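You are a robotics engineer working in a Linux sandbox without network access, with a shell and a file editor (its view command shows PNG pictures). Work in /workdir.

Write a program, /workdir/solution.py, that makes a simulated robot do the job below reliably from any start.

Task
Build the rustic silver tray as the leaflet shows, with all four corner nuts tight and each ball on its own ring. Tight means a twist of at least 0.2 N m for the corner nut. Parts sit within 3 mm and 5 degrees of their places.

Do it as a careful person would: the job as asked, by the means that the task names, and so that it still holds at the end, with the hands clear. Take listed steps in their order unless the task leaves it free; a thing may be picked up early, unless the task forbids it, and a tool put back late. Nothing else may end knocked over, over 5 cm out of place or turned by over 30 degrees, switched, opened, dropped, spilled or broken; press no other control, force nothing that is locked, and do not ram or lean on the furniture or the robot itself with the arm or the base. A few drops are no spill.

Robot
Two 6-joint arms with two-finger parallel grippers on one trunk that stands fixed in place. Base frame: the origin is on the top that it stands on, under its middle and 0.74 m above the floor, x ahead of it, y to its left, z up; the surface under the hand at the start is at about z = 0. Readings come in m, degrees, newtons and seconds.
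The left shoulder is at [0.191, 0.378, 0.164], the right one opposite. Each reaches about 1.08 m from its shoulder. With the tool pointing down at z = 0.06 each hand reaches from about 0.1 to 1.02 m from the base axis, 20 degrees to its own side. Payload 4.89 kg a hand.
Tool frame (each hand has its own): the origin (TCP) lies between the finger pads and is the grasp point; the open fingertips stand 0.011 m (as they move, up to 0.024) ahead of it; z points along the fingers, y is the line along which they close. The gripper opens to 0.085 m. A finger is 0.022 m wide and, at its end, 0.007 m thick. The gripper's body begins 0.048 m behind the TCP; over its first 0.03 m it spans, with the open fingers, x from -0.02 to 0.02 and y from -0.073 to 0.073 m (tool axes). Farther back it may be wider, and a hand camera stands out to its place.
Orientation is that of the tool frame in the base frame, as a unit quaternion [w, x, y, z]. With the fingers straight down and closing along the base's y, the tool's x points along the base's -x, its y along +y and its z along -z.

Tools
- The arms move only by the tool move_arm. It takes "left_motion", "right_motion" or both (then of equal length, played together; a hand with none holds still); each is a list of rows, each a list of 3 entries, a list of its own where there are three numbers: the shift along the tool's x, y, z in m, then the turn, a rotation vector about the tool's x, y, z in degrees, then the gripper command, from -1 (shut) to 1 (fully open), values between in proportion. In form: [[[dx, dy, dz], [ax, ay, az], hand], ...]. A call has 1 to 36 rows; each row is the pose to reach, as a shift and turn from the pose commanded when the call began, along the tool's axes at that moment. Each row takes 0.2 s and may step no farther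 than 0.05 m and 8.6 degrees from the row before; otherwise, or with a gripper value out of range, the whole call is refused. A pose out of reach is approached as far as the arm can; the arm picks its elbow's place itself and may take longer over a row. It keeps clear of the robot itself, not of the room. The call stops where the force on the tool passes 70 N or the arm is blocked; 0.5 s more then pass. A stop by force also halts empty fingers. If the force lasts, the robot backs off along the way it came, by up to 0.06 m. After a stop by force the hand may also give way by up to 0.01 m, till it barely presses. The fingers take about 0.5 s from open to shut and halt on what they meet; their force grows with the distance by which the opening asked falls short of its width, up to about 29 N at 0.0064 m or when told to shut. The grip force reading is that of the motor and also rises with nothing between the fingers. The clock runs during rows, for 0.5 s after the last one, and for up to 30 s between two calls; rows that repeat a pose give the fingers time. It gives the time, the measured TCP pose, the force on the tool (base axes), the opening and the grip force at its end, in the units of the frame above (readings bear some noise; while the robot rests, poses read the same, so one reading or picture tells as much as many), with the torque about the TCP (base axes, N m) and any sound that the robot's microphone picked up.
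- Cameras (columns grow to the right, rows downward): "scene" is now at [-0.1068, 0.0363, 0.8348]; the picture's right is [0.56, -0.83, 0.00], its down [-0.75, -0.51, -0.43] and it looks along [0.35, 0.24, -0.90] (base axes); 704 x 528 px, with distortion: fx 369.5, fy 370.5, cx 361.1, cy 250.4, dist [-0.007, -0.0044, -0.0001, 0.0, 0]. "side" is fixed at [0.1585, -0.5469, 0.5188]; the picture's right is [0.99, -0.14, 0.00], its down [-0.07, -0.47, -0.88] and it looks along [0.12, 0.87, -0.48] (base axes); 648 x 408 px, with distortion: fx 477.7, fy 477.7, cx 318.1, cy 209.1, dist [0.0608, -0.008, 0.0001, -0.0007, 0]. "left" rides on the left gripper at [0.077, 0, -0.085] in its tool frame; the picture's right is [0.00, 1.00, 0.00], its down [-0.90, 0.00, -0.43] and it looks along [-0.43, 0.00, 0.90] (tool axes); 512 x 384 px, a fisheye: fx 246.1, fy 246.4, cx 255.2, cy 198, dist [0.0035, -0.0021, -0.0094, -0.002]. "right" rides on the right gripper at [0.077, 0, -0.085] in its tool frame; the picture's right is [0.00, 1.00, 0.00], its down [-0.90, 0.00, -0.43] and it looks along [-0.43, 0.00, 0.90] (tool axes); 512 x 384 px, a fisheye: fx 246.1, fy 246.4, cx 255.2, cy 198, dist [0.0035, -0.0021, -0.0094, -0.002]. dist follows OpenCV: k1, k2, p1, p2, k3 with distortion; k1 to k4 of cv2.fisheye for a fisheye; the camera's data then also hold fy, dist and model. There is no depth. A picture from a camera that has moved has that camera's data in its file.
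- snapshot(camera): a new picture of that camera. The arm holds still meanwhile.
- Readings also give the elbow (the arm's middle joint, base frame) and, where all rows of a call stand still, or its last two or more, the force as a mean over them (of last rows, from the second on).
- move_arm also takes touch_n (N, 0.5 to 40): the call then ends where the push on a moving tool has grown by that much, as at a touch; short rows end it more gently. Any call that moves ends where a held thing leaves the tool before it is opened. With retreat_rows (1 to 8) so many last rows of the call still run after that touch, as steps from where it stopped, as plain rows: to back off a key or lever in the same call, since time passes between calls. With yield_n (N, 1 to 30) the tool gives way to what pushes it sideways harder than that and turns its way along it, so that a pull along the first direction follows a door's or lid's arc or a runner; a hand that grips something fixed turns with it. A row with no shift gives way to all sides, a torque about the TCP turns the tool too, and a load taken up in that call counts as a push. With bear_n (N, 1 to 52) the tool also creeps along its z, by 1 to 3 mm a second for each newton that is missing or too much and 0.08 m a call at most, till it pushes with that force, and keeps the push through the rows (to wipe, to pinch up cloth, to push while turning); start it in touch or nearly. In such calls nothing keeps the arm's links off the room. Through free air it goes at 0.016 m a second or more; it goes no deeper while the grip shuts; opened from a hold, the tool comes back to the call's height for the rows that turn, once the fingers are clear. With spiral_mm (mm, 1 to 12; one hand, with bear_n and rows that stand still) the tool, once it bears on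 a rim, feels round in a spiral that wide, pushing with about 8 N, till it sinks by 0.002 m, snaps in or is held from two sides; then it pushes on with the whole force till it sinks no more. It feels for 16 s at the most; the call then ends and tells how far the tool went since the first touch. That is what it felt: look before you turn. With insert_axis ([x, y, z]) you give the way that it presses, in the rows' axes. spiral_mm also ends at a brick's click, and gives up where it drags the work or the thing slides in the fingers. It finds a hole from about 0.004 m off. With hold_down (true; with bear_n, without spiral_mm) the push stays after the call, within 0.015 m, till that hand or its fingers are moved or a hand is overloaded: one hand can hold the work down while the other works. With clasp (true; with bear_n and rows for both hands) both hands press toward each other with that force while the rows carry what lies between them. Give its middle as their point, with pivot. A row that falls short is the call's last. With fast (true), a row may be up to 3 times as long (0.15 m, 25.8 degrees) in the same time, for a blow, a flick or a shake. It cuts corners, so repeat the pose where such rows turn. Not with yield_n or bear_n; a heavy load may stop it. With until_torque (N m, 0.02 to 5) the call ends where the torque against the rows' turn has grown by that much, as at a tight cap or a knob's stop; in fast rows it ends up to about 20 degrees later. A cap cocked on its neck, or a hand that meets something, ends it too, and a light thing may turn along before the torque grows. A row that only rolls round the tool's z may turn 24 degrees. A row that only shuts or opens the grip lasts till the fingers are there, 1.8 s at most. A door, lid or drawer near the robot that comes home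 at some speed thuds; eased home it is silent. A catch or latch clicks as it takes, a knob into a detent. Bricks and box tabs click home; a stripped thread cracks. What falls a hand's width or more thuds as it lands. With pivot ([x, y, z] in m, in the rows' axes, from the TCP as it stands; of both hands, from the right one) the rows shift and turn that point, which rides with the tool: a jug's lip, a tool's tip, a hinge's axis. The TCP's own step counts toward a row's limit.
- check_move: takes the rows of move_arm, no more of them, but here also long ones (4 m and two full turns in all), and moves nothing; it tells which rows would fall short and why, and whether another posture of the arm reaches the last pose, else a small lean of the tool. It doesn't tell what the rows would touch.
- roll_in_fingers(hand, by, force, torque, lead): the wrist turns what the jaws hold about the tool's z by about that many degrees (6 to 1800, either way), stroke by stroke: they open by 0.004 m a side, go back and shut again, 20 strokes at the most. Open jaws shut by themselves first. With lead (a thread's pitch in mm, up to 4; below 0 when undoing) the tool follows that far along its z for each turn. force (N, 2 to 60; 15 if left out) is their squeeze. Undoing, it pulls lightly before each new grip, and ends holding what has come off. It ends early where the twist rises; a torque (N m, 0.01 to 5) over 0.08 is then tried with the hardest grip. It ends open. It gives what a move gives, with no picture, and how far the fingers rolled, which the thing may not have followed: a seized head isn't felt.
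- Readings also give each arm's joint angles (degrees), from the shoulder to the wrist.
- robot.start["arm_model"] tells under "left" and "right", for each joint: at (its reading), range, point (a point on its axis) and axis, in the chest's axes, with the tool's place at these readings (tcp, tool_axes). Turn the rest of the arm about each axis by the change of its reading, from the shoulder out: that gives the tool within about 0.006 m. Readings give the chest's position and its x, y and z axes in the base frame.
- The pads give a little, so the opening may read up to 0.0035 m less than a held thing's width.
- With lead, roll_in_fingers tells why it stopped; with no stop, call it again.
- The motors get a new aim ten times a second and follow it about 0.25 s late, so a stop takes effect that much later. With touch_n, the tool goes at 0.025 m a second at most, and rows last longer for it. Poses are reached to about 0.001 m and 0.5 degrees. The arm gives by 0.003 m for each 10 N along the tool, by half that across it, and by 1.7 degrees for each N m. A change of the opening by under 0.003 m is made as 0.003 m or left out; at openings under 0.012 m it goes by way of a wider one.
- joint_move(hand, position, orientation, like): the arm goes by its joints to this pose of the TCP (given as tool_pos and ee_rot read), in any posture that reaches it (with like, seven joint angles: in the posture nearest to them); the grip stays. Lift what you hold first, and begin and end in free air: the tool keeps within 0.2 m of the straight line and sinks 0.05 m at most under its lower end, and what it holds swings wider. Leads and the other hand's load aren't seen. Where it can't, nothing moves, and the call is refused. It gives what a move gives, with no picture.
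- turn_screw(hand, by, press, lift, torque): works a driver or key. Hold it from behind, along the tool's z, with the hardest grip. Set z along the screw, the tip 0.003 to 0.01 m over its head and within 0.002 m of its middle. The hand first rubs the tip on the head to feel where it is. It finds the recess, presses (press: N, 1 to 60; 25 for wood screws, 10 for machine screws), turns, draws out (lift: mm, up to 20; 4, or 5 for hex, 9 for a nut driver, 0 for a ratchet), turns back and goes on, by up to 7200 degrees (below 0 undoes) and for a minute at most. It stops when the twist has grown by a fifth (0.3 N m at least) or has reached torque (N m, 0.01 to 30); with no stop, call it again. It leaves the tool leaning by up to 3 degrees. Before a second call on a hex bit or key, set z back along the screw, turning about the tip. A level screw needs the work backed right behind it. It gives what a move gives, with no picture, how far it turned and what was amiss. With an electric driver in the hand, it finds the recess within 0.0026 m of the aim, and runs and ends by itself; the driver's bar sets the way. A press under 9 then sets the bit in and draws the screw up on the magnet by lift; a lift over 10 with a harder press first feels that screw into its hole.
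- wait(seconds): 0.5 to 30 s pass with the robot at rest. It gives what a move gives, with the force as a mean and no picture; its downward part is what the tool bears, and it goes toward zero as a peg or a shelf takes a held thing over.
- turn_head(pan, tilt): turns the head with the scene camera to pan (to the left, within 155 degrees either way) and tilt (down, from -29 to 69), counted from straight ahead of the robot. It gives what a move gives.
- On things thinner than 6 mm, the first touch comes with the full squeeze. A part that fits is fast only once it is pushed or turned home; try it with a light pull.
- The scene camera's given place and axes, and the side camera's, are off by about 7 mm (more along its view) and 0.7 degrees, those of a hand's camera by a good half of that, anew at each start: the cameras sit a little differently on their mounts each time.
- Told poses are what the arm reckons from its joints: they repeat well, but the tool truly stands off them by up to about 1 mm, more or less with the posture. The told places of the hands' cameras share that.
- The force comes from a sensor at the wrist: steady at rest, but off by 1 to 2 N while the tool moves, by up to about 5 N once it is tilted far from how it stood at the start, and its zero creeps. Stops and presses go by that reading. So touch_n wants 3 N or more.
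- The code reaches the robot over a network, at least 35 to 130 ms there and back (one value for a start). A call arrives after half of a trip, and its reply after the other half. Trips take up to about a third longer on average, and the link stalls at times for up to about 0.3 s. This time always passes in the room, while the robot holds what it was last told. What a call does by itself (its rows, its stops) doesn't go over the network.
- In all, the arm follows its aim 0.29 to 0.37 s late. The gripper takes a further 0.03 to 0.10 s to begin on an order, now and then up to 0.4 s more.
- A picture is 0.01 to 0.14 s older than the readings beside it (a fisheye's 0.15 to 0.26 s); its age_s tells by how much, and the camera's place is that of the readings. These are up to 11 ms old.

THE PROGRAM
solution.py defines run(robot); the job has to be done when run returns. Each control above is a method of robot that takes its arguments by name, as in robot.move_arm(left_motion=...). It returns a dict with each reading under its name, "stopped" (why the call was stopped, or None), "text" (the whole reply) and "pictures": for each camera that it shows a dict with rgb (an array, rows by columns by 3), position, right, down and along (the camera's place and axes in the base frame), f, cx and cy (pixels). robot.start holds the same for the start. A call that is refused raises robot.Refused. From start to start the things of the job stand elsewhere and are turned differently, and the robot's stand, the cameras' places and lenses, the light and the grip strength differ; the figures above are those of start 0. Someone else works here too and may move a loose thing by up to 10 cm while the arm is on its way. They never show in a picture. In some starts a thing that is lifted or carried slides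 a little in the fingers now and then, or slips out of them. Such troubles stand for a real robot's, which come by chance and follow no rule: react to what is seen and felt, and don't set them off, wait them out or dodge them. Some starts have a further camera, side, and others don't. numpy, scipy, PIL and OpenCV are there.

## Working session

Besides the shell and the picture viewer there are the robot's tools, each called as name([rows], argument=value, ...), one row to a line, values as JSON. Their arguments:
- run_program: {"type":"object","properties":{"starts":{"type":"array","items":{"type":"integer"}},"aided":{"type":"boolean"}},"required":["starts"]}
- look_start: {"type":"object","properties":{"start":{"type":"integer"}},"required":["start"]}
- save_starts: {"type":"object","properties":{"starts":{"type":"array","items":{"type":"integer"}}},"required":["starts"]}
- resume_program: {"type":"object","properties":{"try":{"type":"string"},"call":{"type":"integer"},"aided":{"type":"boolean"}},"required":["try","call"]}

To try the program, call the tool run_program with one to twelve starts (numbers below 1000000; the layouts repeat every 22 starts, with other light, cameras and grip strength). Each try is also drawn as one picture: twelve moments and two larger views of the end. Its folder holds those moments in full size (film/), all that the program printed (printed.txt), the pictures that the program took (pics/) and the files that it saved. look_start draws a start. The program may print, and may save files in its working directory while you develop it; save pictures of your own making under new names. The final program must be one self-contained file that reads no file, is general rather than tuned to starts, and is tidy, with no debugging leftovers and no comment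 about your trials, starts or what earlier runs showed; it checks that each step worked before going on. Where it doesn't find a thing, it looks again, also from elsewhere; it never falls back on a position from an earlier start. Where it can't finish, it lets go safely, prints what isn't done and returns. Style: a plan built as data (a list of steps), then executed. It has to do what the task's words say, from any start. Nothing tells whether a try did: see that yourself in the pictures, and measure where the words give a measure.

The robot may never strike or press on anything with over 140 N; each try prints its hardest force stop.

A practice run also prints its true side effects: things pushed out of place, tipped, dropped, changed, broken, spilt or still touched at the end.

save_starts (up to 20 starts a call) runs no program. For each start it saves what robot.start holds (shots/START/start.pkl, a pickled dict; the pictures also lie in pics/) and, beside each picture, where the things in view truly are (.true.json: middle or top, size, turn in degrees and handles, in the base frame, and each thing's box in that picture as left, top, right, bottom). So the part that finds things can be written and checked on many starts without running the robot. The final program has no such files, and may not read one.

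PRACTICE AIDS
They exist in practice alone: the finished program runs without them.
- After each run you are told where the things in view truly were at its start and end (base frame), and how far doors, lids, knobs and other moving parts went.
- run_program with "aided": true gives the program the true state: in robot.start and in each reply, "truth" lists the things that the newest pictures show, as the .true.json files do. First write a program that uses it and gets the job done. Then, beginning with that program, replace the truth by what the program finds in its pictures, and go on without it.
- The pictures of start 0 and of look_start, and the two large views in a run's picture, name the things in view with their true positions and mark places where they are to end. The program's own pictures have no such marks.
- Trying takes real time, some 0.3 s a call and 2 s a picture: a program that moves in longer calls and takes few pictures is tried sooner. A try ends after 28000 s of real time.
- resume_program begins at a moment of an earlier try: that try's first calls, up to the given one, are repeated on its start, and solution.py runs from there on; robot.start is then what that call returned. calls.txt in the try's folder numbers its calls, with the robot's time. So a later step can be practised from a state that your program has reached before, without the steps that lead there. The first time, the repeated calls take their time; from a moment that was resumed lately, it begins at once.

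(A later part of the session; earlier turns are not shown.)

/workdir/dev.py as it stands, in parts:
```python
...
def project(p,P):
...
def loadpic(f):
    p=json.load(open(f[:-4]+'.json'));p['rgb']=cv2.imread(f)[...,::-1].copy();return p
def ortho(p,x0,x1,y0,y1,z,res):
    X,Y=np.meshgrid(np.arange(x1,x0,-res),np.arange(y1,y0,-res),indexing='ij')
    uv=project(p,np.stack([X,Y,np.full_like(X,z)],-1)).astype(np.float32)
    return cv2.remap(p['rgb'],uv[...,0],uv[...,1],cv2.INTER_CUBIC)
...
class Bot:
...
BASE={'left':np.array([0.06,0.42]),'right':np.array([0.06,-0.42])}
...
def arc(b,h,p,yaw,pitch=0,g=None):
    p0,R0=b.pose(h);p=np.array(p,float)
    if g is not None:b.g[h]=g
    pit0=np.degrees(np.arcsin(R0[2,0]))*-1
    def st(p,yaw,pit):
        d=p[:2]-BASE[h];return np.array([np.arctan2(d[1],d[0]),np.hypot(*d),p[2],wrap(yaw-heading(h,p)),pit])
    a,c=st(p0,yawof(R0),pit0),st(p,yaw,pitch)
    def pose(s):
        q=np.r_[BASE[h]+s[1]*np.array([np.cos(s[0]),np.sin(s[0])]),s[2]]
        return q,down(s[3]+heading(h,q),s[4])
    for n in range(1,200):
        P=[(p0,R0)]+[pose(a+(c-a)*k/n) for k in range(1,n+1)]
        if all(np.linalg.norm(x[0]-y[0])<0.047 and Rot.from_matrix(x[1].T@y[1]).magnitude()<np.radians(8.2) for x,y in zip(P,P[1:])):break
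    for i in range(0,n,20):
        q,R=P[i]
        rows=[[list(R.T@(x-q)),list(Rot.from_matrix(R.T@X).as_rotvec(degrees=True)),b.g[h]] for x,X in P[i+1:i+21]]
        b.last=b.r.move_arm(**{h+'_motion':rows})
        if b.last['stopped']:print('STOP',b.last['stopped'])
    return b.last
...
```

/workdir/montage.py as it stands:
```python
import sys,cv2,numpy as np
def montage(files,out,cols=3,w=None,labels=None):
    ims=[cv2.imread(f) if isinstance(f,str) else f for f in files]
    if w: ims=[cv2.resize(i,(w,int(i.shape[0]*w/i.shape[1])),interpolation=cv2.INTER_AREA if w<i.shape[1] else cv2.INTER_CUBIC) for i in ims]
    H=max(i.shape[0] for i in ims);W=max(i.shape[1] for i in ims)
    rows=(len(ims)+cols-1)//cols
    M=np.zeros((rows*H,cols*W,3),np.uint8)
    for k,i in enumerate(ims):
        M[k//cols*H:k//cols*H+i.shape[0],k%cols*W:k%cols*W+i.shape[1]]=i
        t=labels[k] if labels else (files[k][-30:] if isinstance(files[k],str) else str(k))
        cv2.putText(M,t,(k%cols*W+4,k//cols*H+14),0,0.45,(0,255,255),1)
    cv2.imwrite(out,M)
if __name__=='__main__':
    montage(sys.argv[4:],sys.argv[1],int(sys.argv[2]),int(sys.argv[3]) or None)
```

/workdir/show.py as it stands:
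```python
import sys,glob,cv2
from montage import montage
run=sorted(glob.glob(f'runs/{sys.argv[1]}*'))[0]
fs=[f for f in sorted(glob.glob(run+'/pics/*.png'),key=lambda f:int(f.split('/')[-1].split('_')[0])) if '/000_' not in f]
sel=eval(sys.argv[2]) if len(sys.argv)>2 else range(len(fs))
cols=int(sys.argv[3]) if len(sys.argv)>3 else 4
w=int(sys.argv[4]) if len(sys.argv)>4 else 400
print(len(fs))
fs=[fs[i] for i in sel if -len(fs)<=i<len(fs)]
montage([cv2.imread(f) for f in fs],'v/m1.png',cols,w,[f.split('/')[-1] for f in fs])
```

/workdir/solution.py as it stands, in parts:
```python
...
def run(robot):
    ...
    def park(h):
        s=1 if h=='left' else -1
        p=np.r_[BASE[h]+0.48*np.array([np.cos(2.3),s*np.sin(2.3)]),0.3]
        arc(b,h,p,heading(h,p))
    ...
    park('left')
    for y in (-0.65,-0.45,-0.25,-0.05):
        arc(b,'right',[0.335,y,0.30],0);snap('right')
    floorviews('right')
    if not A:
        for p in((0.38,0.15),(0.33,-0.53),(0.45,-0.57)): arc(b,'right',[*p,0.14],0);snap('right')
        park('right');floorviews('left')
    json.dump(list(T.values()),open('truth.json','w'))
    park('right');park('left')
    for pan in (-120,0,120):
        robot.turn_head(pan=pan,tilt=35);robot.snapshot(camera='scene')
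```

run_program(starts=[3,7], aided=true)

```text
start 3: the program ran to its end; ended at 108 s after 55 calls; force stops 1, the hardest at 70 N; side effects: none; picture: runs/007_start3/film.png
truly, at the start (base frame, m): plank floor middle [0.308, -0.23, 0.035], turned -159.0 degrees; long slat middle [0.368, -0.02, 0.014], turned 0.0 degrees; long slat middle [0.368, 0.026, 0.014], turned 0.0 degrees; long slat middle [0.368, 0.072, 0.014], turned 0.0 degrees; long slat middle [0.368, 0.118, 0.014], turned 0.0 degrees; short slat middle [0.353, 0.164, 0.014], turned 0.0 degrees; short slat middle [0.348, 0.247, 0.012], turned 161.0 degrees; tray handle middle [0.353, -0.418, 0.03], turned 0.0 degrees; tray handle middle [0.353, -0.468, 0.03], turned 0.0 degrees; ball ring middle [0.276, -0.579, 0.016], turned -90.0 degrees; white plastered ball middle [0.258, -0.643, 0.033], turned -90.0 degrees; ball ring middle [0.349, -0.579, 0.016], turned -90.0 degrees; large silver ball middle [0.331, -0.643, 0.039], turned -90.0 degrees; ball ring middle [0.422, -0.579, 0.016], turned -90.0 degrees; small silver ball middle [0.404, -0.643, 0.029], turned -90.0 degrees; ball ring middle [0.495, -0.579, 0.016], turned -90.0 degrees
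truly, at the end (base frame, m): plank floor middle [0.308, -0.23, 0.035], turned -159.0 degrees; long slat middle [0.368, -0.02, 0.014], turned 0.0 degrees; long slat middle [0.368, 0.026, 0.014], turned 0.0 degrees; long slat middle [0.368, 0.072, 0.014], turned 0.0 degrees; long slat middle [0.368, 0.118, 0.014], turned 0.0 degrees; short slat middle [0.353, 0.164, 0.014], turned 0.0 degrees; short slat middle [0.348, 0.247, 0.012], turned 161.0 degrees; tray handle middle [0.353, -0.418, 0.03], turned 0.0 degrees; tray handle middle [0.353, -0.468, 0.03], turned 0.0 degrees; ball ring middle [0.276, -0.579, 0.016], turned -90.0 degrees; white plastered ball middle [0.258, -0.643, 0.033], turned -90.0 degrees; ball ring middle [0.349, -0.579, 0.016], turned -90.0 degrees; large silver ball middle [0.331, -0.643, 0.039], turned -90.0 degrees; ball ring middle [0.422, -0.579, 0.016], turned -90.0 degrees; small silver ball middle [0.404, -0.643, 0.029], turned -90.0 degrees; ball ring middle [0.495, -0.579, 0.016], turned -90.0 degrees
STOP stopped in row 19 (left hand): the force on the tool passed its limit at 70 N (the readings are from after the stop); the commanded pose is now the measured one

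start 7: the program ran to its end; ended at 73 s after 51 calls; force stops 0; side effects: glitter pink tipped; glitter pink on the floor; glitter pink was pushed out of place; picture: runs/007_start7/film.png
truly, at the start (base frame, m): plank floor middle [0.247, 0.333, 0.035], turned -91.0 degrees; long slat middle [0.268, 0.53, 0.014], turned 0.0 degrees; long slat middle [0.268, 0.576, 0.014], turned 0.0 degrees; long slat middle [0.268, 0.622, 0.014], turned 0.0 degrees; long slat middle [0.268, 0.668, 0.014], turned 0.0 degrees; short slat middle [0.253, 0.714, 0.014], turned 0.0 degrees; short slat middle [0.315, 0.779, 0.014], turned 17.0 degrees; tray handle middle [0.253, 0.132, 0.03], turned 0.0 degrees; tray handle middle [0.253, 0.082, 0.03], turned 0.0 degrees; ball ring middle [0.185, 0.039, 0.016], turned 92.0 degrees; white plastered ball middle [0.158, -0.093, 0.033], turned -90.0 degrees; ball ring middle [0.2, -0.028, 0.016], turned 105.0 degrees; large silver ball middle [0.231, -0.093, 0.039], turned -90.0 degrees; ball ring middle [0.322, -0.029, 0.016], turned -90.0 degrees; small silver ball middle [0.304, -0.093, 0.029], turned -90.0 degrees; ball ring middle [0.395, -0.029, 0.016], turned -90.0 degrees
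truly, at the end (base frame, m): plank floor middle [0.247, 0.333, 0.035], turned -91.0 degrees; long slat middle [0.268, 0.53, 0.014], turned 0.0 degrees; long slat middle [0.268, 0.576, 0.014], turned 0.0 degrees; long slat middle [0.268, 0.622, 0.014], turned 0.0 degrees; long slat middle [0.268, 0.668, 0.014], turned 0.0 degrees; short slat middle [0.253, 0.714, 0.014], turned 0.0 degrees; short slat middle [0.315, 0.779, 0.014], turned 17.0 degrees; tray handle middle [0.253, 0.132, 0.03], turned 0.0 degrees; tray handle middle [0.253, 0.082, 0.03], turned 0.0 degrees; ball ring middle [0.185, 0.039, 0.016], turned 92.0 degrees; white plastered ball middle [0.158, -0.093, 0.033], turned -90.0 degrees; ball ring middle [0.2, -0.028, 0.016], turned 105.0 degrees; large silver ball middle [0.231, -0.093, 0.039], turned -90.0 degrees; ball ring middle [0.322, -0.029, 0.016], turned -90.0 degrees; small silver ball middle [0.304, -0.093, 0.029], turned -90.0 degrees; ball ring middle [0.395, -0.029, 0.016], turned -90.0 degrees
STOP stopped in row 3 (right hand): the arm was blocked (forearm on something outside); the commanded pose is now the measured one
STOP stopped in row 4 (right hand): the arm was blocked; the commanded pose is now the measured one
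STOP stopped in row 3 (right hand): the arm was blocked; the commanded pose is now the measured one
STOP stopped in row 2 (right hand): the arm was blocked; the commanded pose is now the measured one
STOP stopped in row 3 (right hand): the arm was blocked; the commanded pose is now the measured one
```

```bash
cd /workdir; ls runs runs/007*; python3 montage.py v/m1.png 3 600 $(ls runs/00[78]*/pics/*scene.png | grep -v 000_)
```

```text
runs:
002_start0
003_start0
004_start0
005_start0
006_start0
007_start3
007_start7

runs/007_start3:
calls.txt
film
film.png
pics
printed.txt
solution.py
truth.json

runs/007_start7:
calls.txt
film
film.png
pics
printed.txt
solution.py
truth.json
```

View /workdir/v/m1.png

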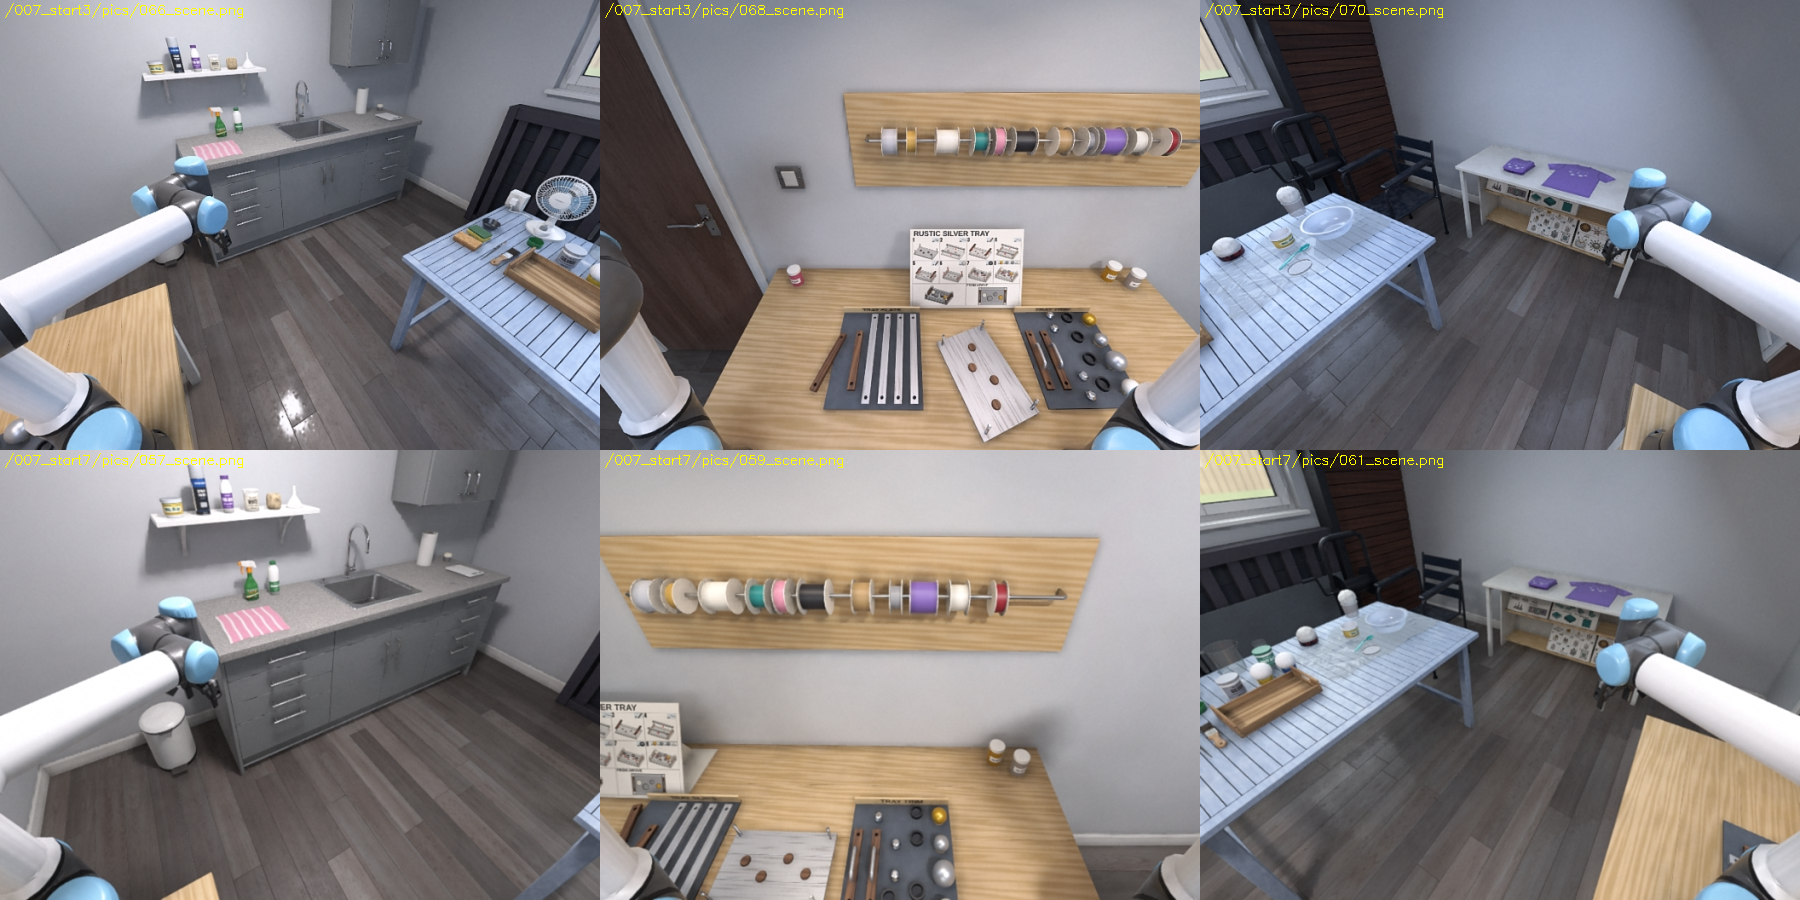

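```bash
cd /workdir; python3 - <<'E'
s=open('dev.py').read()
s=s.replace("""        q=np.r_[BASE[h]+s[1]*np.array([np.cos(s[0]),np.sin(s[0])]),s[2]]""","""        rr=min(s[1],(max(p0[0],p[0],0.36)-0.06)/max(np.cos(s[0]),1e-3))
        q=np.r_[BASE[h]+rr*np.array([np.cos(s[0]),np.sin(s[0])]),s[2]]""")
s=s.replace("for n in range(1,200):","for n in range(1,300):")
open('dev.py','w').write(s)
s=open('solution.py').read()
s=s[:s.index("    park('right');park('left')\n    for pan")]
open('solution.py','w').write(s)
E
rm -rf runs/007*
```

```text
(no output)
```

run_program(starts=[3,7,10,15,16,17,18,8,14,28], aided=true)

```text
start 3: the program ran to its end; ended at 101 s after 47 calls; force stops 0; side effects: none; picture: runs/008_start3/film.png
truly, at the start (base frame, m): plank floor middle [0.308, -0.23, 0.035], turned -159.0 degrees; long slat middle [0.368, -0.02, 0.014], turned 0.0 degrees; long slat middle [0.368, 0.026, 0.014], turned 0.0 degrees; long slat middle [0.368, 0.072, 0.014], turned 0.0 degrees; long slat middle [0.368, 0.118, 0.014], turned 0.0 degrees; short slat middle [0.353, 0.164, 0.014], turned 0.0 degrees; short slat middle [0.348, 0.247, 0.012], turned 161.0 degrees; tray handle middle [0.353, -0.418, 0.03], turned 0.0 degrees; tray handle middle [0.353, -0.468, 0.03], turned 0.0 degrees; ball ring middle [0.276, -0.579, 0.016], turned -90.0 degrees; white plastered ball middle [0.258, -0.643, 0.033], turned -90.0 degrees; ball ring middle [0.349, -0.579, 0.016], turned -90.0 degrees; large silver ball middle [0.331, -0.643, 0.039], turned -90.0 degrees; ball ring middle [0.422, -0.579, 0.016], turned -90.0 degrees; small silver ball middle [0.404, -0.643, 0.029], turned -90.0 degrees; ball ring middle [0.495, -0.579, 0.016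], turned -90.0 degrees
truly, at the end (base frame, m): plank floor middle [0.308, -0.23, 0.035], turned -159.0 degrees; long slat middle [0.368, -0.02, 0.014], turned 0.0 degrees; long slat middle [0.368, 0.026, 0.014], turned 0.0 degrees; long slat middle [0.368, 0.072, 0.014], turned 0.0 degrees; long slat middle [0.368, 0.118, 0.014], turned 0.0 degrees; short slat middle [0.353, 0.164, 0.014], turned 0.0 degrees; short slat middle [0.348, 0.247, 0.012], turned 161.0 degrees; tray handle middle [0.353, -0.418, 0.03], turned 0.0 degrees; tray handle middle [0.353, -0.468, 0.03], turned 0.0 degrees; ball ring middle [0.276, -0.579, 0.016], turned -90.0 degrees; white plastered ball middle [0.258, -0.643, 0.033], turned -90.0 degrees; ball ring middle [0.349, -0.579, 0.016], turned -90.0 degrees; large silver ball middle [0.331, -0.643, 0.039], turned -90.0 degrees; ball ring middle [0.422, -0.579, 0.016], turned -90.0 degrees; small silver ball middle [0.404, -0.643, 0.029], turned -90.0 degrees; ball ring middle [0.495, -0.579, 0.016], turned -90.0 degrees

start 7: the program ran to its end; ended at 84 s after 44 calls; force stops 0; side effects: none; picture: runs/008_start7/film.png
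truly, at the start (base frame, m): plank floor middle [0.247, 0.333, 0.035], turned -91.0 degrees; long slat middle [0.268, 0.53, 0.014], turned 0.0 degrees; long slat middle [0.268, 0.576, 0.014], turned 0.0 degrees; long slat middle [0.268, 0.622, 0.014], turned 0.0 degrees; long slat middle [0.268, 0.668, 0.014], turned 0.0 degrees; short slat middle [0.253, 0.714, 0.014], turned 0.0 degrees; short slat middle [0.315, 0.779, 0.014], turned 17.0 degrees; tray handle middle [0.253, 0.132, 0.03], turned 0.0 degrees; tray handle middle [0.253, 0.082, 0.03], turned 0.0 degrees; ball ring middle [0.185, 0.039, 0.016], turned 92.0 degrees; white plastered ball middle [0.158, -0.093, 0.033], turned -90.0 degrees; ball ring middle [0.2, -0.028, 0.016], turned 105.0 degrees; large silver ball middle [0.231, -0.093, 0.039], turned -90.0 degrees; ball ring middle [0.322, -0.029, 0.016], turned -90.0 degrees; small silver ball middle [0.304, -0.093, 0.029], turned -90.0 degrees; ball ring middle [0.395, -0.029, 0.016], turned -90.0 degrees
truly, at the end (base frame, m): plank floor middle [0.247, 0.333, 0.035], turned -91.0 degrees; long slat middle [0.268, 0.53, 0.014], turned 0.0 degrees; long slat middle [0.268, 0.576, 0.014], turned 0.0 degrees; long slat middle [0.268, 0.622, 0.014], turned 0.0 degrees; long slat middle [0.268, 0.668, 0.014], turned 0.0 degrees; short slat middle [0.253, 0.714, 0.014], turned 0.0 degrees; short slat middle [0.315, 0.779, 0.014], turned 17.0 degrees; tray handle middle [0.253, 0.132, 0.03], turned 0.0 degrees; tray handle middle [0.253, 0.082, 0.03], turned 0.0 degrees; ball ring middle [0.185, 0.039, 0.016], turned 92.0 degrees; white plastered ball middle [0.158, -0.093, 0.033], turned -90.0 degrees; ball ring middle [0.2, -0.028, 0.016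], turned 105.0 degrees; large silver ball middle [0.231, -0.093, 0.039], turned -90.0 degrees; ball ring middle [0.322, -0.029, 0.016], turned -90.0 degrees; small silver ball middle [0.304, -0.093, 0.029], turned -90.0 degrees; ball ring middle [0.395, -0.029, 0.016], turned -90.0 degrees

start 10: the program ran to its end; ended at 106 s after 47 calls; force stops 0; side effects: none; picture: runs/008_start10/film.png
truly, at the start (base frame, m): plank floor middle [0.293, -0.224, 0.035], turned -17.0 degrees; long slat middle [0.368, -0.02, 0.014], turned 0.0 degrees; long slat middle [0.368, 0.026, 0.014], turned 0.0 degrees; long slat middle [0.368, 0.072, 0.014], turned 0.0 degrees; long slat middle [0.368, 0.118, 0.014], turned 0.0 degrees; short slat middle [0.353, 0.164, 0.014], turned 0.0 degrees; short slat middle [0.267, 0.243, 0.01], turned 0.0 degrees; tray handle middle [0.353, -0.418, 0.03], turned 0.0 degrees; tray handle middle [0.353, -0.468, 0.03], turned 0.0 degrees; ball ring middle [0.276, -0.579, 0.016], turned -90.0 degrees; white plastered ball middle [0.229, -0.661, 0.031], turned 56.0 degrees; ball ring middle [0.349, -0.579, 0.016], turned -90.0 degrees; large silver ball middle [0.331, -0.643, 0.039], turned -90.0 degrees; ball ring middle [0.422, -0.579, 0.016], turned -90.0 degrees; small silver ball middle [0.404, -0.643, 0.029], turned -90.0 degrees; ball ring middle [0.495, -0.579, 0.016], turned -90.0 degrees
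truly, at the end (base frame, m): plank floor middle [0.293, -0.224, 0.035], turned -17.0 degrees; long slat middle [0.368, -0.02, 0.014], turned 0.0 degrees; long slat middle [0.368, 0.026, 0.014], turned 0.0 degrees; long slat middle [0.368, 0.072, 0.014], turned 0.0 degrees; long slat middle [0.368, 0.118, 0.014], turned 0.0 degrees; short slat middle [0.353, 0.164, 0.014], turned 0.0 degrees; short slat middle [0.267, 0.243, 0.01], turned 0.0 degrees; tray handle middle [0.353, -0.418, 0.03], turned 0.0 degrees; tray handle middle [0.353, -0.468, 0.03], turned 0.0 degrees; ball ring middle [0.276, -0.579, 0.016], turned -90.0 degrees; white plastered ball middle [0.229, -0.661, 0.031], turned 56.0 degrees; ball ring middle [0.349, -0.579, 0.016], turned -90.0 degrees; large silver ball middle [0.331, -0.643, 0.039], turned -90.0 degrees; ball ring middle [0.422, -0.579, 0.016], turned -90.0 degrees; small silver ball middle [0.404, -0.643, 0.029], turned -90.0 degrees; ball ring middle [0.495, -0.579, 0.016], turned -90.0 degrees

start 15: the program ran to its end; ended at 115 s after 48 calls; force stops 0; side effects: none; picture: runs/008_start15/film.png
truly, at the start (base frame, m): plank floor middle [0.304, -0.3, 0.035], turned 169.0 degrees; long slat middle [0.368, -0.12, 0.014], turned 0.0 degrees; long slat middle [0.368, -0.074, 0.014], turned 0.0 degrees; long slat middle [0.368, -0.028, 0.014], turned 0.0 degrees; long slat middle [0.368, 0.018, 0.014], turned 0.0 degrees; short slat middle [0.353, 0.064, 0.014], turned 0.0 degrees; short slat middle [0.353, 0.11, 0.014], turned 0.0 degrees; tray handle middle [0.352, -0.481, 0.028], turned 165.0 degrees; tray handle middle [0.353, -0.568, 0.03], turned 0.0 degrees; ball ring middle [0.276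, -0.679, 0.016], turned -90.0 degrees; white plastered ball middle [0.258, -0.743, 0.033], turned -90.0 degrees; ball ring middle [0.349, -0.679, 0.016], turned -90.0 degrees; large silver ball middle [0.331, -0.743, 0.039], turned -90.0 degrees; ball ring middle [0.422, -0.679, 0.016], turned -90.0 degrees; small silver ball middle [0.404, -0.743, 0.029], turned -90.0 degrees; ball ring middle [0.495, -0.679, 0.016], turned -90.0 degrees
truly, at the end (base frame, m): plank floor middle [0.304, -0.3, 0.035], turned 169.0 degrees; long slat middle [0.368, -0.12, 0.014], turned 0.0 degrees; long slat middle [0.368, -0.074, 0.014], turned 0.0 degrees; long slat middle [0.368, -0.028, 0.014], turned 0.0 degrees; long slat middle [0.368, 0.018, 0.014], turned 0.0 degrees; short slat middle [0.353, 0.064, 0.014], turned 0.0 degrees; short slat middle [0.353, 0.11, 0.014], turned 0.0 degrees; tray handle middle [0.352, -0.481, 0.028], turned 165.0 degrees; tray handle middle [0.353, -0.568, 0.03], turned 0.0 degrees; ball ring middle [0.276, -0.679, 0.016], turned -90.0 degrees; white plastered ball middle [0.258, -0.743, 0.033], turned -90.0 degrees; ball ring middle [0.349, -0.679, 0.016], turned -90.0 degrees; large silver ball middle [0.331, -0.743, 0.039], turned -90.0 degrees; ball ring middle [0.422, -0.679, 0.016], turned -90.0 degrees; small silver ball middle [0.404, -0.743, 0.029], turned -90.0 degrees; ball ring middle [0.495, -0.679, 0.016], turned -90.0 degrees

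start 16: the program ran to its end; ended at 78 s after 42 calls; force stops 0; side effects: none; picture: runs/008_start16/film.png
truly, at the start (base frame, m): plank floor middle [0.299, 0.356, 0.035], turned 10.0 degrees; long slat middle [0.318, 0.53, 0.014], turned 0.0 degrees; long slat middle [0.318, 0.576, 0.014], turned 0.0 degrees; long slat middle [0.318, 0.622, 0.014], turned 0.0 degrees; long slat middle [0.318, 0.668, 0.014], turned 0.0 degrees; short slat middle [0.303, 0.714, 0.014], turned 0.0 degrees; short slat middle [0.298, 0.787, 0.014], turned -166.0 degrees; tray handle middle [0.303, 0.132, 0.03], turned 0.0 degrees; tray handle middle [0.303, 0.082, 0.03], turned 0.0 degrees; ball ring middle [0.226, -0.029, 0.016], turned -90.0 degrees; white plastered ball middle [0.208, -0.093, 0.033], turned -90.0 degrees; ball ring middle [0.299, -0.029, 0.016], turned -90.0 degrees; large silver ball middle [0.281, -0.093, 0.039], turned -90.0 degrees; ball ring middle [0.372, -0.029, 0.016], turned -90.0 degrees; small silver ball middle [0.365, -0.125, 0.028], turned -115.0 degrees; ball ring middle [0.445, -0.029, 0.016], turned -90.0 degrees
truly, at the end (base frame, m): plank floor middle [0.299, 0.356, 0.035], turned 10.0 degrees; long slat middle [0.318, 0.53, 0.014], turned 0.0 degrees; long slat middle [0.318, 0.576, 0.014], turned 0.0 degrees; long slat middle [0.318, 0.622, 0.014], turned 0.0 degrees; long slat middle [0.318, 0.668, 0.014], turned 0.0 degrees; short slat middle [0.303, 0.714, 0.014], turned 0.0 degrees; short slat middle [0.298, 0.787, 0.014], turned -166.0 degrees; tray handle middle [0.303, 0.132, 0.03], turned 0.0 degrees; tray handle middle [0.303, 0.082, 0.03], turned 0.0 degrees; ball ring middle [0.226,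 -0.029, 0.016], turned -90.0 degrees; white plastered ball middle [0.208, -0.093, 0.033], turned -90.0 degrees; ball ring middle [0.299, -0.029, 0.016], turned -90.0 degrees; large silver ball middle [0.281, -0.093, 0.039], turned -90.0 degrees; ball ring middle [0.372, -0.029, 0.016], turned -90.0 degrees; small silver ball middle [0.365, -0.125, 0.028], turned -115.0 degrees; ball ring middle [0.445, -0.029, 0.016], turned -90.0 degrees

start 17: the program ran to its end; ended at 81 s after 43 calls; force stops 0; side effects: none; picture: runs/008_start17/film.png
truly, at the start (base frame, m): plank floor middle [0.312, 0.328, 0.035], turned -92.0 degrees; long slat middle [0.318, 0.53, 0.014], turned 0.0 degrees; long slat middle [0.318, 0.576, 0.014], turned 0.0 degrees; long slat middle [0.318, 0.622, 0.014], turned 0.0 degrees; long slat middle [0.318, 0.668, 0.014], turned 0.0 degrees; short slat middle [0.303, 0.714, 0.014], turned 0.0 degrees; short slat middle [0.356, 0.801, 0.012], turned 150.0 degrees; tray handle middle [0.303, 0.132, 0.03], turned 0.0 degrees; tray handle middle [0.303, 0.082, 0.03], turned 0.0 degrees; ball ring middle [0.226, -0.029, 0.016], turned -90.0 degrees; white plastered ball middle [0.208, -0.093, 0.033], turned -90.0 degrees; ball ring middle [0.299, -0.029, 0.016], turned -90.0 degrees; large silver ball middle [0.281, -0.093, 0.039], turned -90.0 degrees; ball ring middle [0.372, -0.029, 0.016], turned -90.0 degrees; small silver ball middle [0.354, -0.093, 0.029], turned -90.0 degrees; ball ring middle [0.434, -0.006, 0.016], turned 165.0 degrees
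truly, at the end (base frame, m): plank floor middle [0.312, 0.328, 0.035], turned -92.0 degrees; long slat middle [0.318, 0.53, 0.014], turned 0.0 degrees; long slat middle [0.318, 0.576, 0.014], turned 0.0 degrees; long slat middle [0.318, 0.622, 0.014], turned 0.0 degrees; long slat middle [0.318, 0.668, 0.014], turned 0.0 degrees; short slat middle [0.303, 0.714, 0.014], turned 0.0 degrees; short slat middle [0.356, 0.801, 0.012], turned 150.0 degrees; tray handle middle [0.303, 0.132, 0.03], turned 0.0 degrees; tray handle middle [0.303, 0.082, 0.03], turned 0.0 degrees; ball ring middle [0.226, -0.029, 0.016], turned -90.0 degrees; white plastered ball middle [0.208, -0.093, 0.033], turned -90.0 degrees; ball ring middle [0.299, -0.029, 0.016], turned -90.0 degrees; large silver ball middle [0.281, -0.093, 0.039], turned -90.0 degrees; ball ring middle [0.372, -0.029, 0.016], turned -90.0 degrees; small silver ball middle [0.354, -0.093, 0.029], turned -90.0 degrees; ball ring middle [0.434, -0.006, 0.016], turned 165.0 degrees

start 18: the program ran to its end; ended at 84 s after 44 calls; force stops 0; side effects: none; picture: runs/008_start18/film.png
truly, at the start (base frame, m): plank floor middle [0.295, 0.359, 0.035], turned -12.0 degrees; long slat middle [0.318, 0.53, 0.014], turned 0.0 degrees; long slat middle [0.318, 0.576, 0.014], turned 0.0 degrees; long slat middle [0.318, 0.622, 0.014], turned 0.0 degrees; long slat middle [0.318, 0.668, 0.014], turned 0.0 degrees; short slat middle [0.303, 0.714, 0.014], turned 0.0 degrees; short slat middle [0.303, 0.76, 0.014], turned 0.0 degrees; tray handle middle [0.303, 0.132, 0.03], turned 0.0 degrees; tray handle middle [0.303, 0.082, 0.03], turned 0.0 degrees; ball ring middle [0.226, -0.029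, 0.016], turned -90.0 degrees; white plastered ball middle [0.175, -0.098, 0.031], turned -78.0 degrees; ball ring middle [0.299, -0.029, 0.016], turned -90.0 degrees; large silver ball middle [0.281, -0.093, 0.039], turned -90.0 degrees; ball ring middle [0.372, -0.029, 0.016], turned -90.0 degrees; small silver ball middle [0.354, -0.093, 0.029], turned -90.0 degrees; ball ring middle [0.445, -0.029, 0.016], turned -90.0 degrees
truly, at the end (base frame, m): plank floor middle [0.295, 0.359, 0.035], turned -12.0 degrees; long slat middle [0.318, 0.53, 0.014], turned 0.0 degrees; long slat middle [0.318, 0.576, 0.014], turned 0.0 degrees; long slat middle [0.318, 0.622, 0.014], turned 0.0 degrees; long slat middle [0.318, 0.668, 0.014], turned 0.0 degrees; short slat middle [0.303, 0.714, 0.014], turned 0.0 degrees; short slat middle [0.303, 0.76, 0.014], turned 0.0 degrees; tray handle middle [0.303, 0.132, 0.03], turned 0.0 degrees; tray handle middle [0.303, 0.082, 0.03], turned 0.0 degrees; ball ring middle [0.226, -0.029, 0.016], turned -90.0 degrees; white plastered ball middle [0.175, -0.098, 0.031], turned -78.0 degrees; ball ring middle [0.299, -0.029, 0.016], turned -90.0 degrees; large silver ball middle [0.281, -0.093, 0.039], turned -90.0 degrees; ball ring middle [0.372, -0.029, 0.016], turned -90.0 degrees; small silver ball middle [0.354, -0.093, 0.029], turned -90.0 degrees; ball ring middle [0.445, -0.029, 0.016], turned -90.0 degrees

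start 8: the program ran to its end; ended at 104 s after 47 calls; force stops 0; side effects: none; picture: runs/008_start8/film.png
truly, at the start (base frame, m): plank floor middle [0.311, -0.226, 0.035], turned -163.0 degrees; long slat middle [0.368, -0.024, 0.014], turned 1.0 degrees; long slat middle [0.367, 0.022, 0.014], turned 1.0 degrees; long slat middle [0.366, 0.068, 0.014], turned 1.0 degrees; long slat middle [0.365, 0.114, 0.014], turned 1.0 degrees; short slat middle [0.349, 0.16, 0.014], turned 1.0 degrees; short slat middle [0.349, 0.206, 0.014], turned 1.0 degrees; tray handle middle [0.353, -0.418, 0.03], turned 0.0 degrees; tray handle middle [0.353, -0.468, 0.03], turned 0.0 degrees; ball ring middle [0.227, -0.559, 0.016], turned -90.0 degrees; white plastered ball middle [0.258, -0.643, 0.033], turned -90.0 degrees; ball ring middle [0.489, -0.472, 0.016], turned 83.0 degrees; large silver ball middle [0.331, -0.643, 0.039], turned -90.0 degrees; ball ring middle [0.422, -0.579, 0.016], turned -90.0 degrees; small silver ball middle [0.404, -0.643, 0.029], turned -90.0 degrees; ball ring middle [0.495, -0.579, 0.016], turned -90.0 degrees
truly, at the end (base frame, m): plank floor middle [0.311, -0.226, 0.035], turned -163.0 degrees; long slat middle [0.368, -0.024, 0.014], turned 1.0 degrees; long slat middle [0.367, 0.022, 0.014], turned 1.0 degrees; long slat middle [0.366, 0.068, 0.014], turned 1.0 degrees; long slat middle [0.365, 0.114, 0.014], turned 1.0 degrees; short slat middle [0.349, 0.16, 0.014], turned 1.0 degrees; short slat middle [0.349, 0.206, 0.014], turned 1.0 degrees; tray handle middle [0.353, -0.418, 0.03], turned 0.0 degrees; tray handle middle [0.353, -0.468, 0.03], turned 0.0 degrees; ball ring middle [0.227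, -0.559, 0.016], turned -90.0 degrees; white plastered ball middle [0.258, -0.643, 0.033], turned -90.0 degrees; ball ring middle [0.489, -0.472, 0.016], turned 83.0 degrees; large silver ball middle [0.331, -0.643, 0.039], turned -90.0 degrees; ball ring middle [0.422, -0.579, 0.016], turned -90.0 degrees; small silver ball middle [0.404, -0.643, 0.029], turned -90.0 degrees; ball ring middle [0.495, -0.579, 0.016], turned -90.0 degrees

start 14: the program ran to its end; ended at 82 s after 43 calls; force stops 0; side effects: none; picture: runs/008_start14/film.png
truly, at the start (base frame, m): plank floor middle [0.309, 0.328, 0.035], turned -90.0 degrees; long slat middle [0.315, 0.524, 0.014], turned 3.0 degrees; long slat middle [0.312, 0.57, 0.014], turned 3.0 degrees; long slat middle [0.309, 0.616, 0.014], turned 3.0 degrees; long slat middle [0.307, 0.662, 0.014], turned 3.0 degrees; short slat middle [0.289, 0.707, 0.014], turned 3.0 degrees; short slat middle [0.286, 0.753, 0.014], turned 3.0 degrees; tray handle middle [0.303, 0.132, 0.03], turned 0.0 degrees; tray handle middle [0.303, 0.082, 0.03], turned 0.0 degrees; ball ring middle [0.173, -0.019, 0.016], turned -47.0 degrees; white plastered ball middle [0.208, -0.093, 0.033], turned -90.0 degrees; ball ring middle [0.25, -0.033, 0.016], turned -89.0 degrees; large silver ball middle [0.281, -0.093, 0.039], turned -90.0 degrees; ball ring middle [0.372, -0.029, 0.016], turned -90.0 degrees; small silver ball middle [0.354, -0.093, 0.029], turned -90.0 degrees; ball ring middle [0.442, -0.002, 0.016], turned -122.0 degrees
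truly, at the end (base frame, m): plank floor middle [0.309, 0.328, 0.035], turned -90.0 degrees; long slat middle [0.315, 0.524, 0.014], turned 3.0 degrees; long slat middle [0.312, 0.57, 0.014], turned 3.0 degrees; long slat middle [0.309, 0.616, 0.014], turned 3.0 degrees; long slat middle [0.307, 0.662, 0.014], turned 3.0 degrees; short slat middle [0.289, 0.707, 0.014], turned 3.0 degrees; short slat middle [0.286, 0.753, 0.014], turned 3.0 degrees; tray handle middle [0.303, 0.132, 0.03], turned 0.0 degrees; tray handle middle [0.303, 0.082, 0.03], turned 0.0 degrees; ball ring middle [0.173, -0.019, 0.016], turned -47.0 degrees; white plastered ball middle [0.208, -0.093, 0.033], turned -90.0 degrees; ball ring middle [0.25, -0.033, 0.016], turned -89.0 degrees; large silver ball middle [0.281, -0.093, 0.039], turned -90.0 degrees; ball ring middle [0.372, -0.029, 0.016], turned -90.0 degrees; small silver ball middle [0.354, -0.093, 0.029], turned -90.0 degrees; ball ring middle [0.442, -0.002, 0.016], turned -122.0 degrees

start 28: the program ran to its end; ended at 82 s after 44 calls; force stops 0; side effects: none; picture: runs/008_start28/film.png
truly, at the start (base frame, m): plank floor middle [0.281, 0.35, 0.035], turned -17.0 degrees; long slat middle [0.318, 0.53, 0.014], turned 0.0 degrees; long slat middle [0.318, 0.576, 0.014], turned 0.0 degrees; long slat middle [0.318, 0.622, 0.014], turned 0.0 degrees; long slat middle [0.318, 0.668, 0.014], turned 0.0 degrees; short slat middle [0.303, 0.714, 0.014], turned 0.0 degrees; short slat middle [0.26, 0.78, 0.014], turned -21.0 degrees; tray handle middle [0.303, 0.132, 0.03], turned 0.0 degrees; tray handle middle [0.378, 0.093, 0.03], turned -1.0 degrees; ball ring middle [0.179, -0.023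, 0.016], turned 91.0 degrees; white plastered ball middle [0.208, -0.093, 0.033], turned -90.0 degrees; ball ring middle [0.299, -0.029, 0.016], turned -90.0 degrees; large silver ball middle [0.281, -0.093, 0.039], turned -90.0 degrees; ball ring middle [0.372, -0.029, 0.016], turned -90.0 degrees; small silver ball middle [0.354, -0.093, 0.029], turned -90.0 degrees; ball ring middle [0.445, -0.029, 0.016], turned -90.0 degrees
truly, at the end (base frame, m): plank floor middle [0.281, 0.35, 0.035], turned -17.0 degrees; long slat middle [0.318, 0.53, 0.014], turned 0.0 degrees; long slat middle [0.318, 0.576, 0.014], turned 0.0 degrees; long slat middle [0.318, 0.622, 0.014], turned 0.0 degrees; long slat middle [0.318, 0.668, 0.014], turned 0.0 degrees; short slat middle [0.303, 0.714, 0.014], turned 0.0 degrees; short slat middle [0.26, 0.78, 0.014], turned -21.0 degrees; tray handle middle [0.303, 0.132, 0.03], turned 0.0 degrees; tray handle middle [0.378, 0.093, 0.03], turned -1.0 degrees; ball ring middle [0.179, -0.023, 0.016], turned 91.0 degrees; white plastered ball middle [0.208, -0.093, 0.033], turned -90.0 degrees; ball ring middle [0.299, -0.029, 0.016], turned -90.0 degrees; large silver ball middle [0.281, -0.093, 0.039], turned -90.0 degrees; ball ring middle [0.372, -0.029, 0.016], turned -90.0 degrees; small silver ball middle [0.354, -0.093, 0.029], turned -90.0 degrees; ball ring middle [0.445, -0.029, 0.016], turned -90.0 degrees
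```

```bash
cd /workdir
python3 - <<'E'
from dev import *
from montage import montage
import glob
np.set_printoptions(suppress=True,precision=2,linewidth=200)
ims=[];st={}
for run in sorted(glob.glob('runs/008*')):
    T=json.load(open(run+'/truth.json'))
    P=[loadpic(f) for f in sorted(glob.glob(run+'/pics/*.png')) if '/000_' not in f]
    S=[p for p in P if p['position'][2]>0.36]
    c=np.array([t for t in T if t['name']=='large silver ball'][0]['centre'])
    p=min(S,key=lambda p:abs(p['position'][1]-c[1]-0.08))
    ims.append(ortho(p,c[0]-0.16,c[0]+0.22,c[1]-0.07,c[1]+0.31,0.02,0.001)[...,::-1])
    for p in S:
        tab=project(p,np.array([[x,y,0] for x in np.arange(0.12,0.5,0.01) for y in np.arange(-0.25,0.25,0.01)+p['position'][1]])).round().astype(int)
        tab=tab[(tab[:,1]>0)&(tab[:,1]<235)];col=np.log(p['rgb'][tab[:,1],tab[:,0]]+4.)
        w=col[(col[:,0]-col[:,2]>0.2)&(col[:,1]>4.6)];ref=np.median(w,0)
        st.setdefault('table',[]).append([ref[1],ref[0]-ref[1],ref[1]-ref[2]])
        for t in T:
            c=np.array(t['centre'])
            if abs(c[1]-p['position'][1])>0.15:continue
            a=np.radians(t['yaw']);u=np.array([np.cos(a),np.sin(a),0]);v=np.array([-u[1],u[0],0])
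            offs={'tray handle':[u*.06-[0,0,.01],-u*.06-[0,0,.01]],'plank floor':[v*.05-[0,0,.023],-v*.05-[0,0,.023]],'ball ring':[np.array([0,0.0165,0.007]),np.array([0,0.035,-0.008])]}.get(t['name'],[u*0.008,-u*0.008])
            for k,o in enumerate(offs):
                uv=project(p,c+o).round().astype(int)
                if not 2<uv[1]<235:continue
                l=np.log(p['rgb'][uv[1]-1:uv[1]+2,uv[0]-1:uv[0]+2].mean((0,1))+4)-ref
                st.setdefault(t['name']+(str(k) if 'ring' in t['name'] else ''),[]).append([l[1],l[0]-l[1],l[1]-l[2]])
for k,v in st.items(): print(k,len(v),*np.percentile(v,[0,5,50,95,100],axis=0).T)
montage(ims,'v/m1.png',5)
E
```

```text
table 80 [nan nan nan nan nan] [nan nan nan nan nan] [nan nan nan nan nan]
short slat 48 [-0.94 -0.81 -0.56 -0.4  -0.35] [0.09 0.1  0.12 0.13 0.13] [-0.11 -0.09 -0.06 -0.01 -0.  ]
long slat 120 [-0.31  0.09  0.25  0.42  0.45] [-0.17 -0.17 -0.14 -0.11 -0.11] [-0.32 -0.31 -0.27 -0.23 -0.22]
ball ring0 52 [-1.38 -1.26 -0.84 -0.48 -0.31] [-0.21 -0.2  -0.16 -0.13 -0.11] [-0.36 -0.35 -0.31 -0.29 -0.27]
ball ring1 52 [-1.   -0.78 -0.58 -0.3  -0.21] [-0.25 -0.23 -0.21 -0.17  0.07] [-0.37 -0.37 -0.35 -0.3  -0.14]
white plastered ball 20 [0.09 0.17 0.37 0.48 0.49] [-0.19 -0.18 -0.15 -0.12 -0.12] [-0.28 -0.27 -0.25 -0.22 -0.2 ]
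large silver ball 20 [-0.38 -0.04  0.12  0.38  0.38] [-0.19 -0.19 -0.17 -0.15 -0.14] [-0.35 -0.33 -0.3  -0.27 -0.26]
small silver ball 22 [-0.31 -0.23  0.03  0.36  0.46] [-0.21 -0.2  -0.18 -0.15 -0.14] [-0.34 -0.34 -0.31 -0.27 -0.25]
tray handle 54 [-0.83 -0.75 -0.53 -0.24 -0.14] [0.06 0.08 0.1  0.12 0.15] [-0.15 -0.12 -0.08 -0.04 -0.02]
plank floor 22 [0.13 0.14 0.39 0.45 0.52] [-0.2  -0.18 -0.15 -0.13 -0.13] [-0.32 -0.3  -0.28 -0.26 -0.26]
gold ball 2 [-0.2  -0.17  0.09  0.34  0.37] [-0.04 -0.03  0.01  0.06  0.06] [0.21 0.24 0.48 0.71 0.74]
numpy/_core/fromnumeric.py:3860: RuntimeWarning: Mean of empty slice.
  return _methods._mean(a, axis=axis, dtype=dtype,
numpy/_core/_methods.py:136: RuntimeWarning: invalid value encountered in divide
  ret = um.true_divide(
```

View /workdir/v/m1.png

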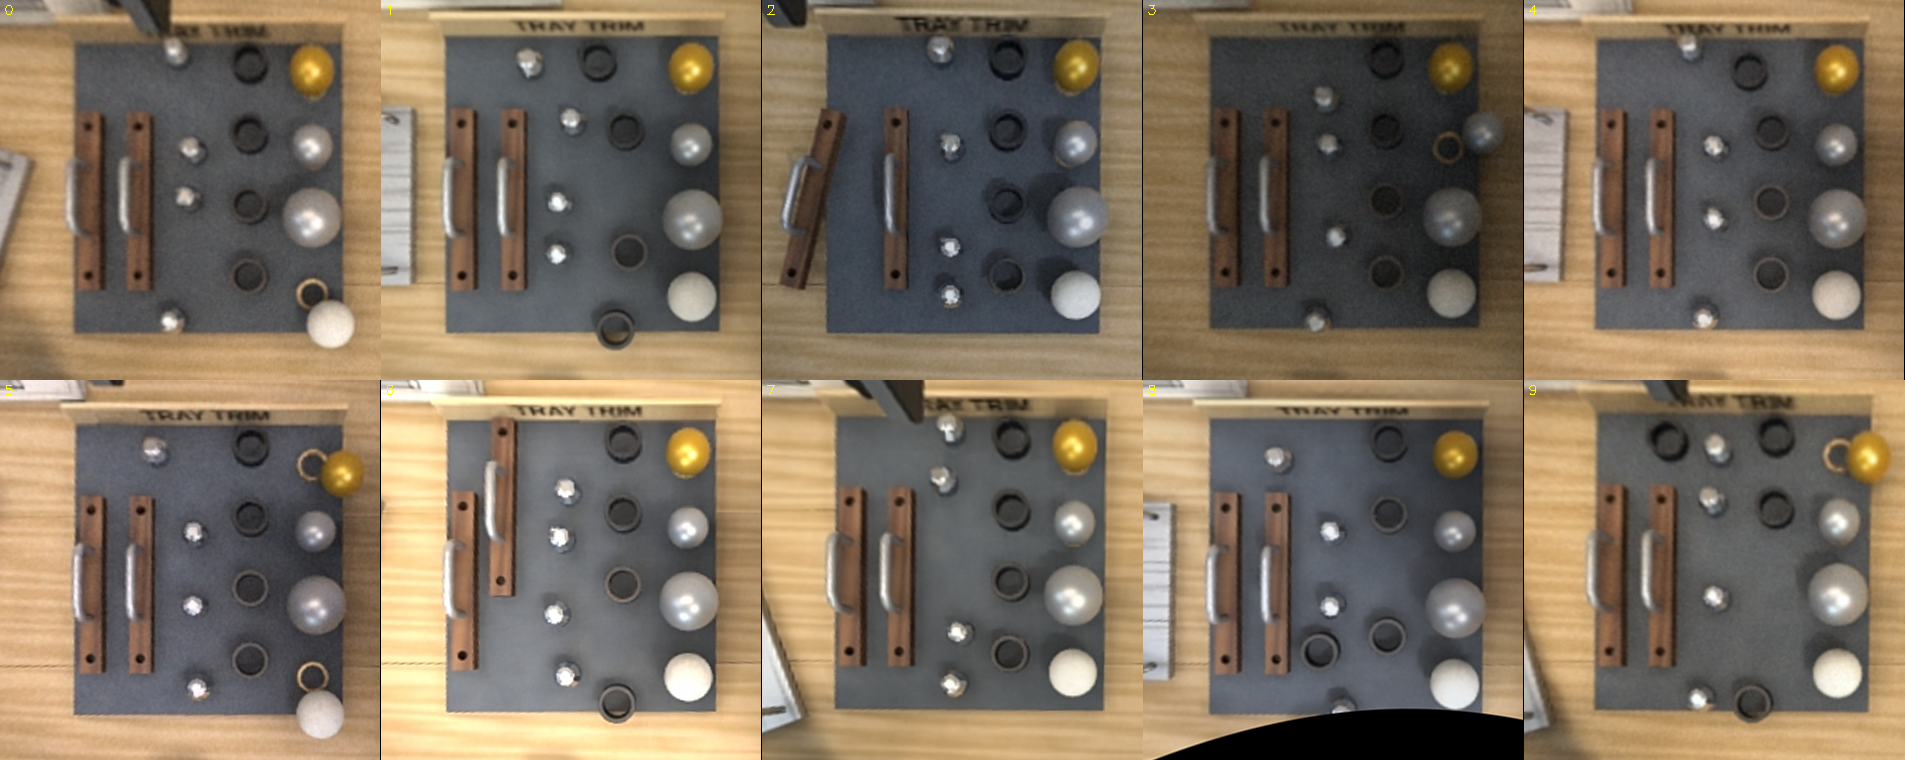

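```bash
cd /workdir; ls; ls runs; python3 - <<'E'
from dev import *
import glob
for run in sorted(glob.glob('runs/008*'))[:5]:
    for f in sorted(glob.glob(run+'/pics/000_*.json')):
        p=json.load(open(f))
        if p['model']=='fisheye': print(f,p['f'],p['fy'],p['cx'],p['cy'],p['dist'],cv2.imread(f[:-5]+'.png').shape)
E
```

```text
__pycache__
dev.py
geo.py
geo2.py
montage.py
pics
runs
shots
show.py
solution.py
start0
v
x.npy
002_start0
003_start0
004_start0
005_start0
006_start0
008_start10
008_start14
008_start15
008_start16
008_start17
008_start18
008_start28
008_start3
008_start7
008_start8
runs/008_start10/pics/000_left.json 246.1 246.4 255.2 198.0 [0.0035, -0.0021, -0.0094, -0.002] (384, 512, 3)
runs/008_start10/pics/000_right.json 246.1 246.4 255.2 198.0 [0.0035, -0.0021, -0.0094, -0.002] (384, 512, 3)
runs/008_start14/pics/000_left.json 246.1 246.4 255.2 198.0 [0.0035, -0.0021, -0.0094, -0.002] (384, 512, 3)
runs/008_start14/pics/000_right.json 246.1 246.4 255.2 198.0 [0.0035, -0.0021, -0.0094, -0.002] (384, 512, 3)
runs/008_start15/pics/000_left.json 246.1 246.4 255.2 198.0 [0.0035, -0.0021, -0.0094, -0.002] (384, 512, 3)
runs/008_start15/pics/000_right.json 246.1 246.4 255.2 198.0 [0.0035, -0.0021, -0.0094, -0.002] (384, 512, 3)
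runs/008_start16/pics/000_left.json 246.1 246.4 255.2 198.0 [0.0035, -0.0021, -0.0094, -0.002] (384, 512, 3)
runs/008_start16/pics/000_right.json 246.1 246.4 255.2 198.0 [0.0035, -0.0021, -0.0094, -0.002] (384, 512, 3)
runs/008_start17/pics/000_left.json 246.1 246.4 255.2 198.0 [0.0035, -0.0021, -0.0094, -0.002] (384, 512, 3)
runs/008_start17/pics/000_right.json 246.1 246.4 255.2 198.0 [0.0035, -0.0021, -0.0094, -0.002] (384, 512, 3)
```

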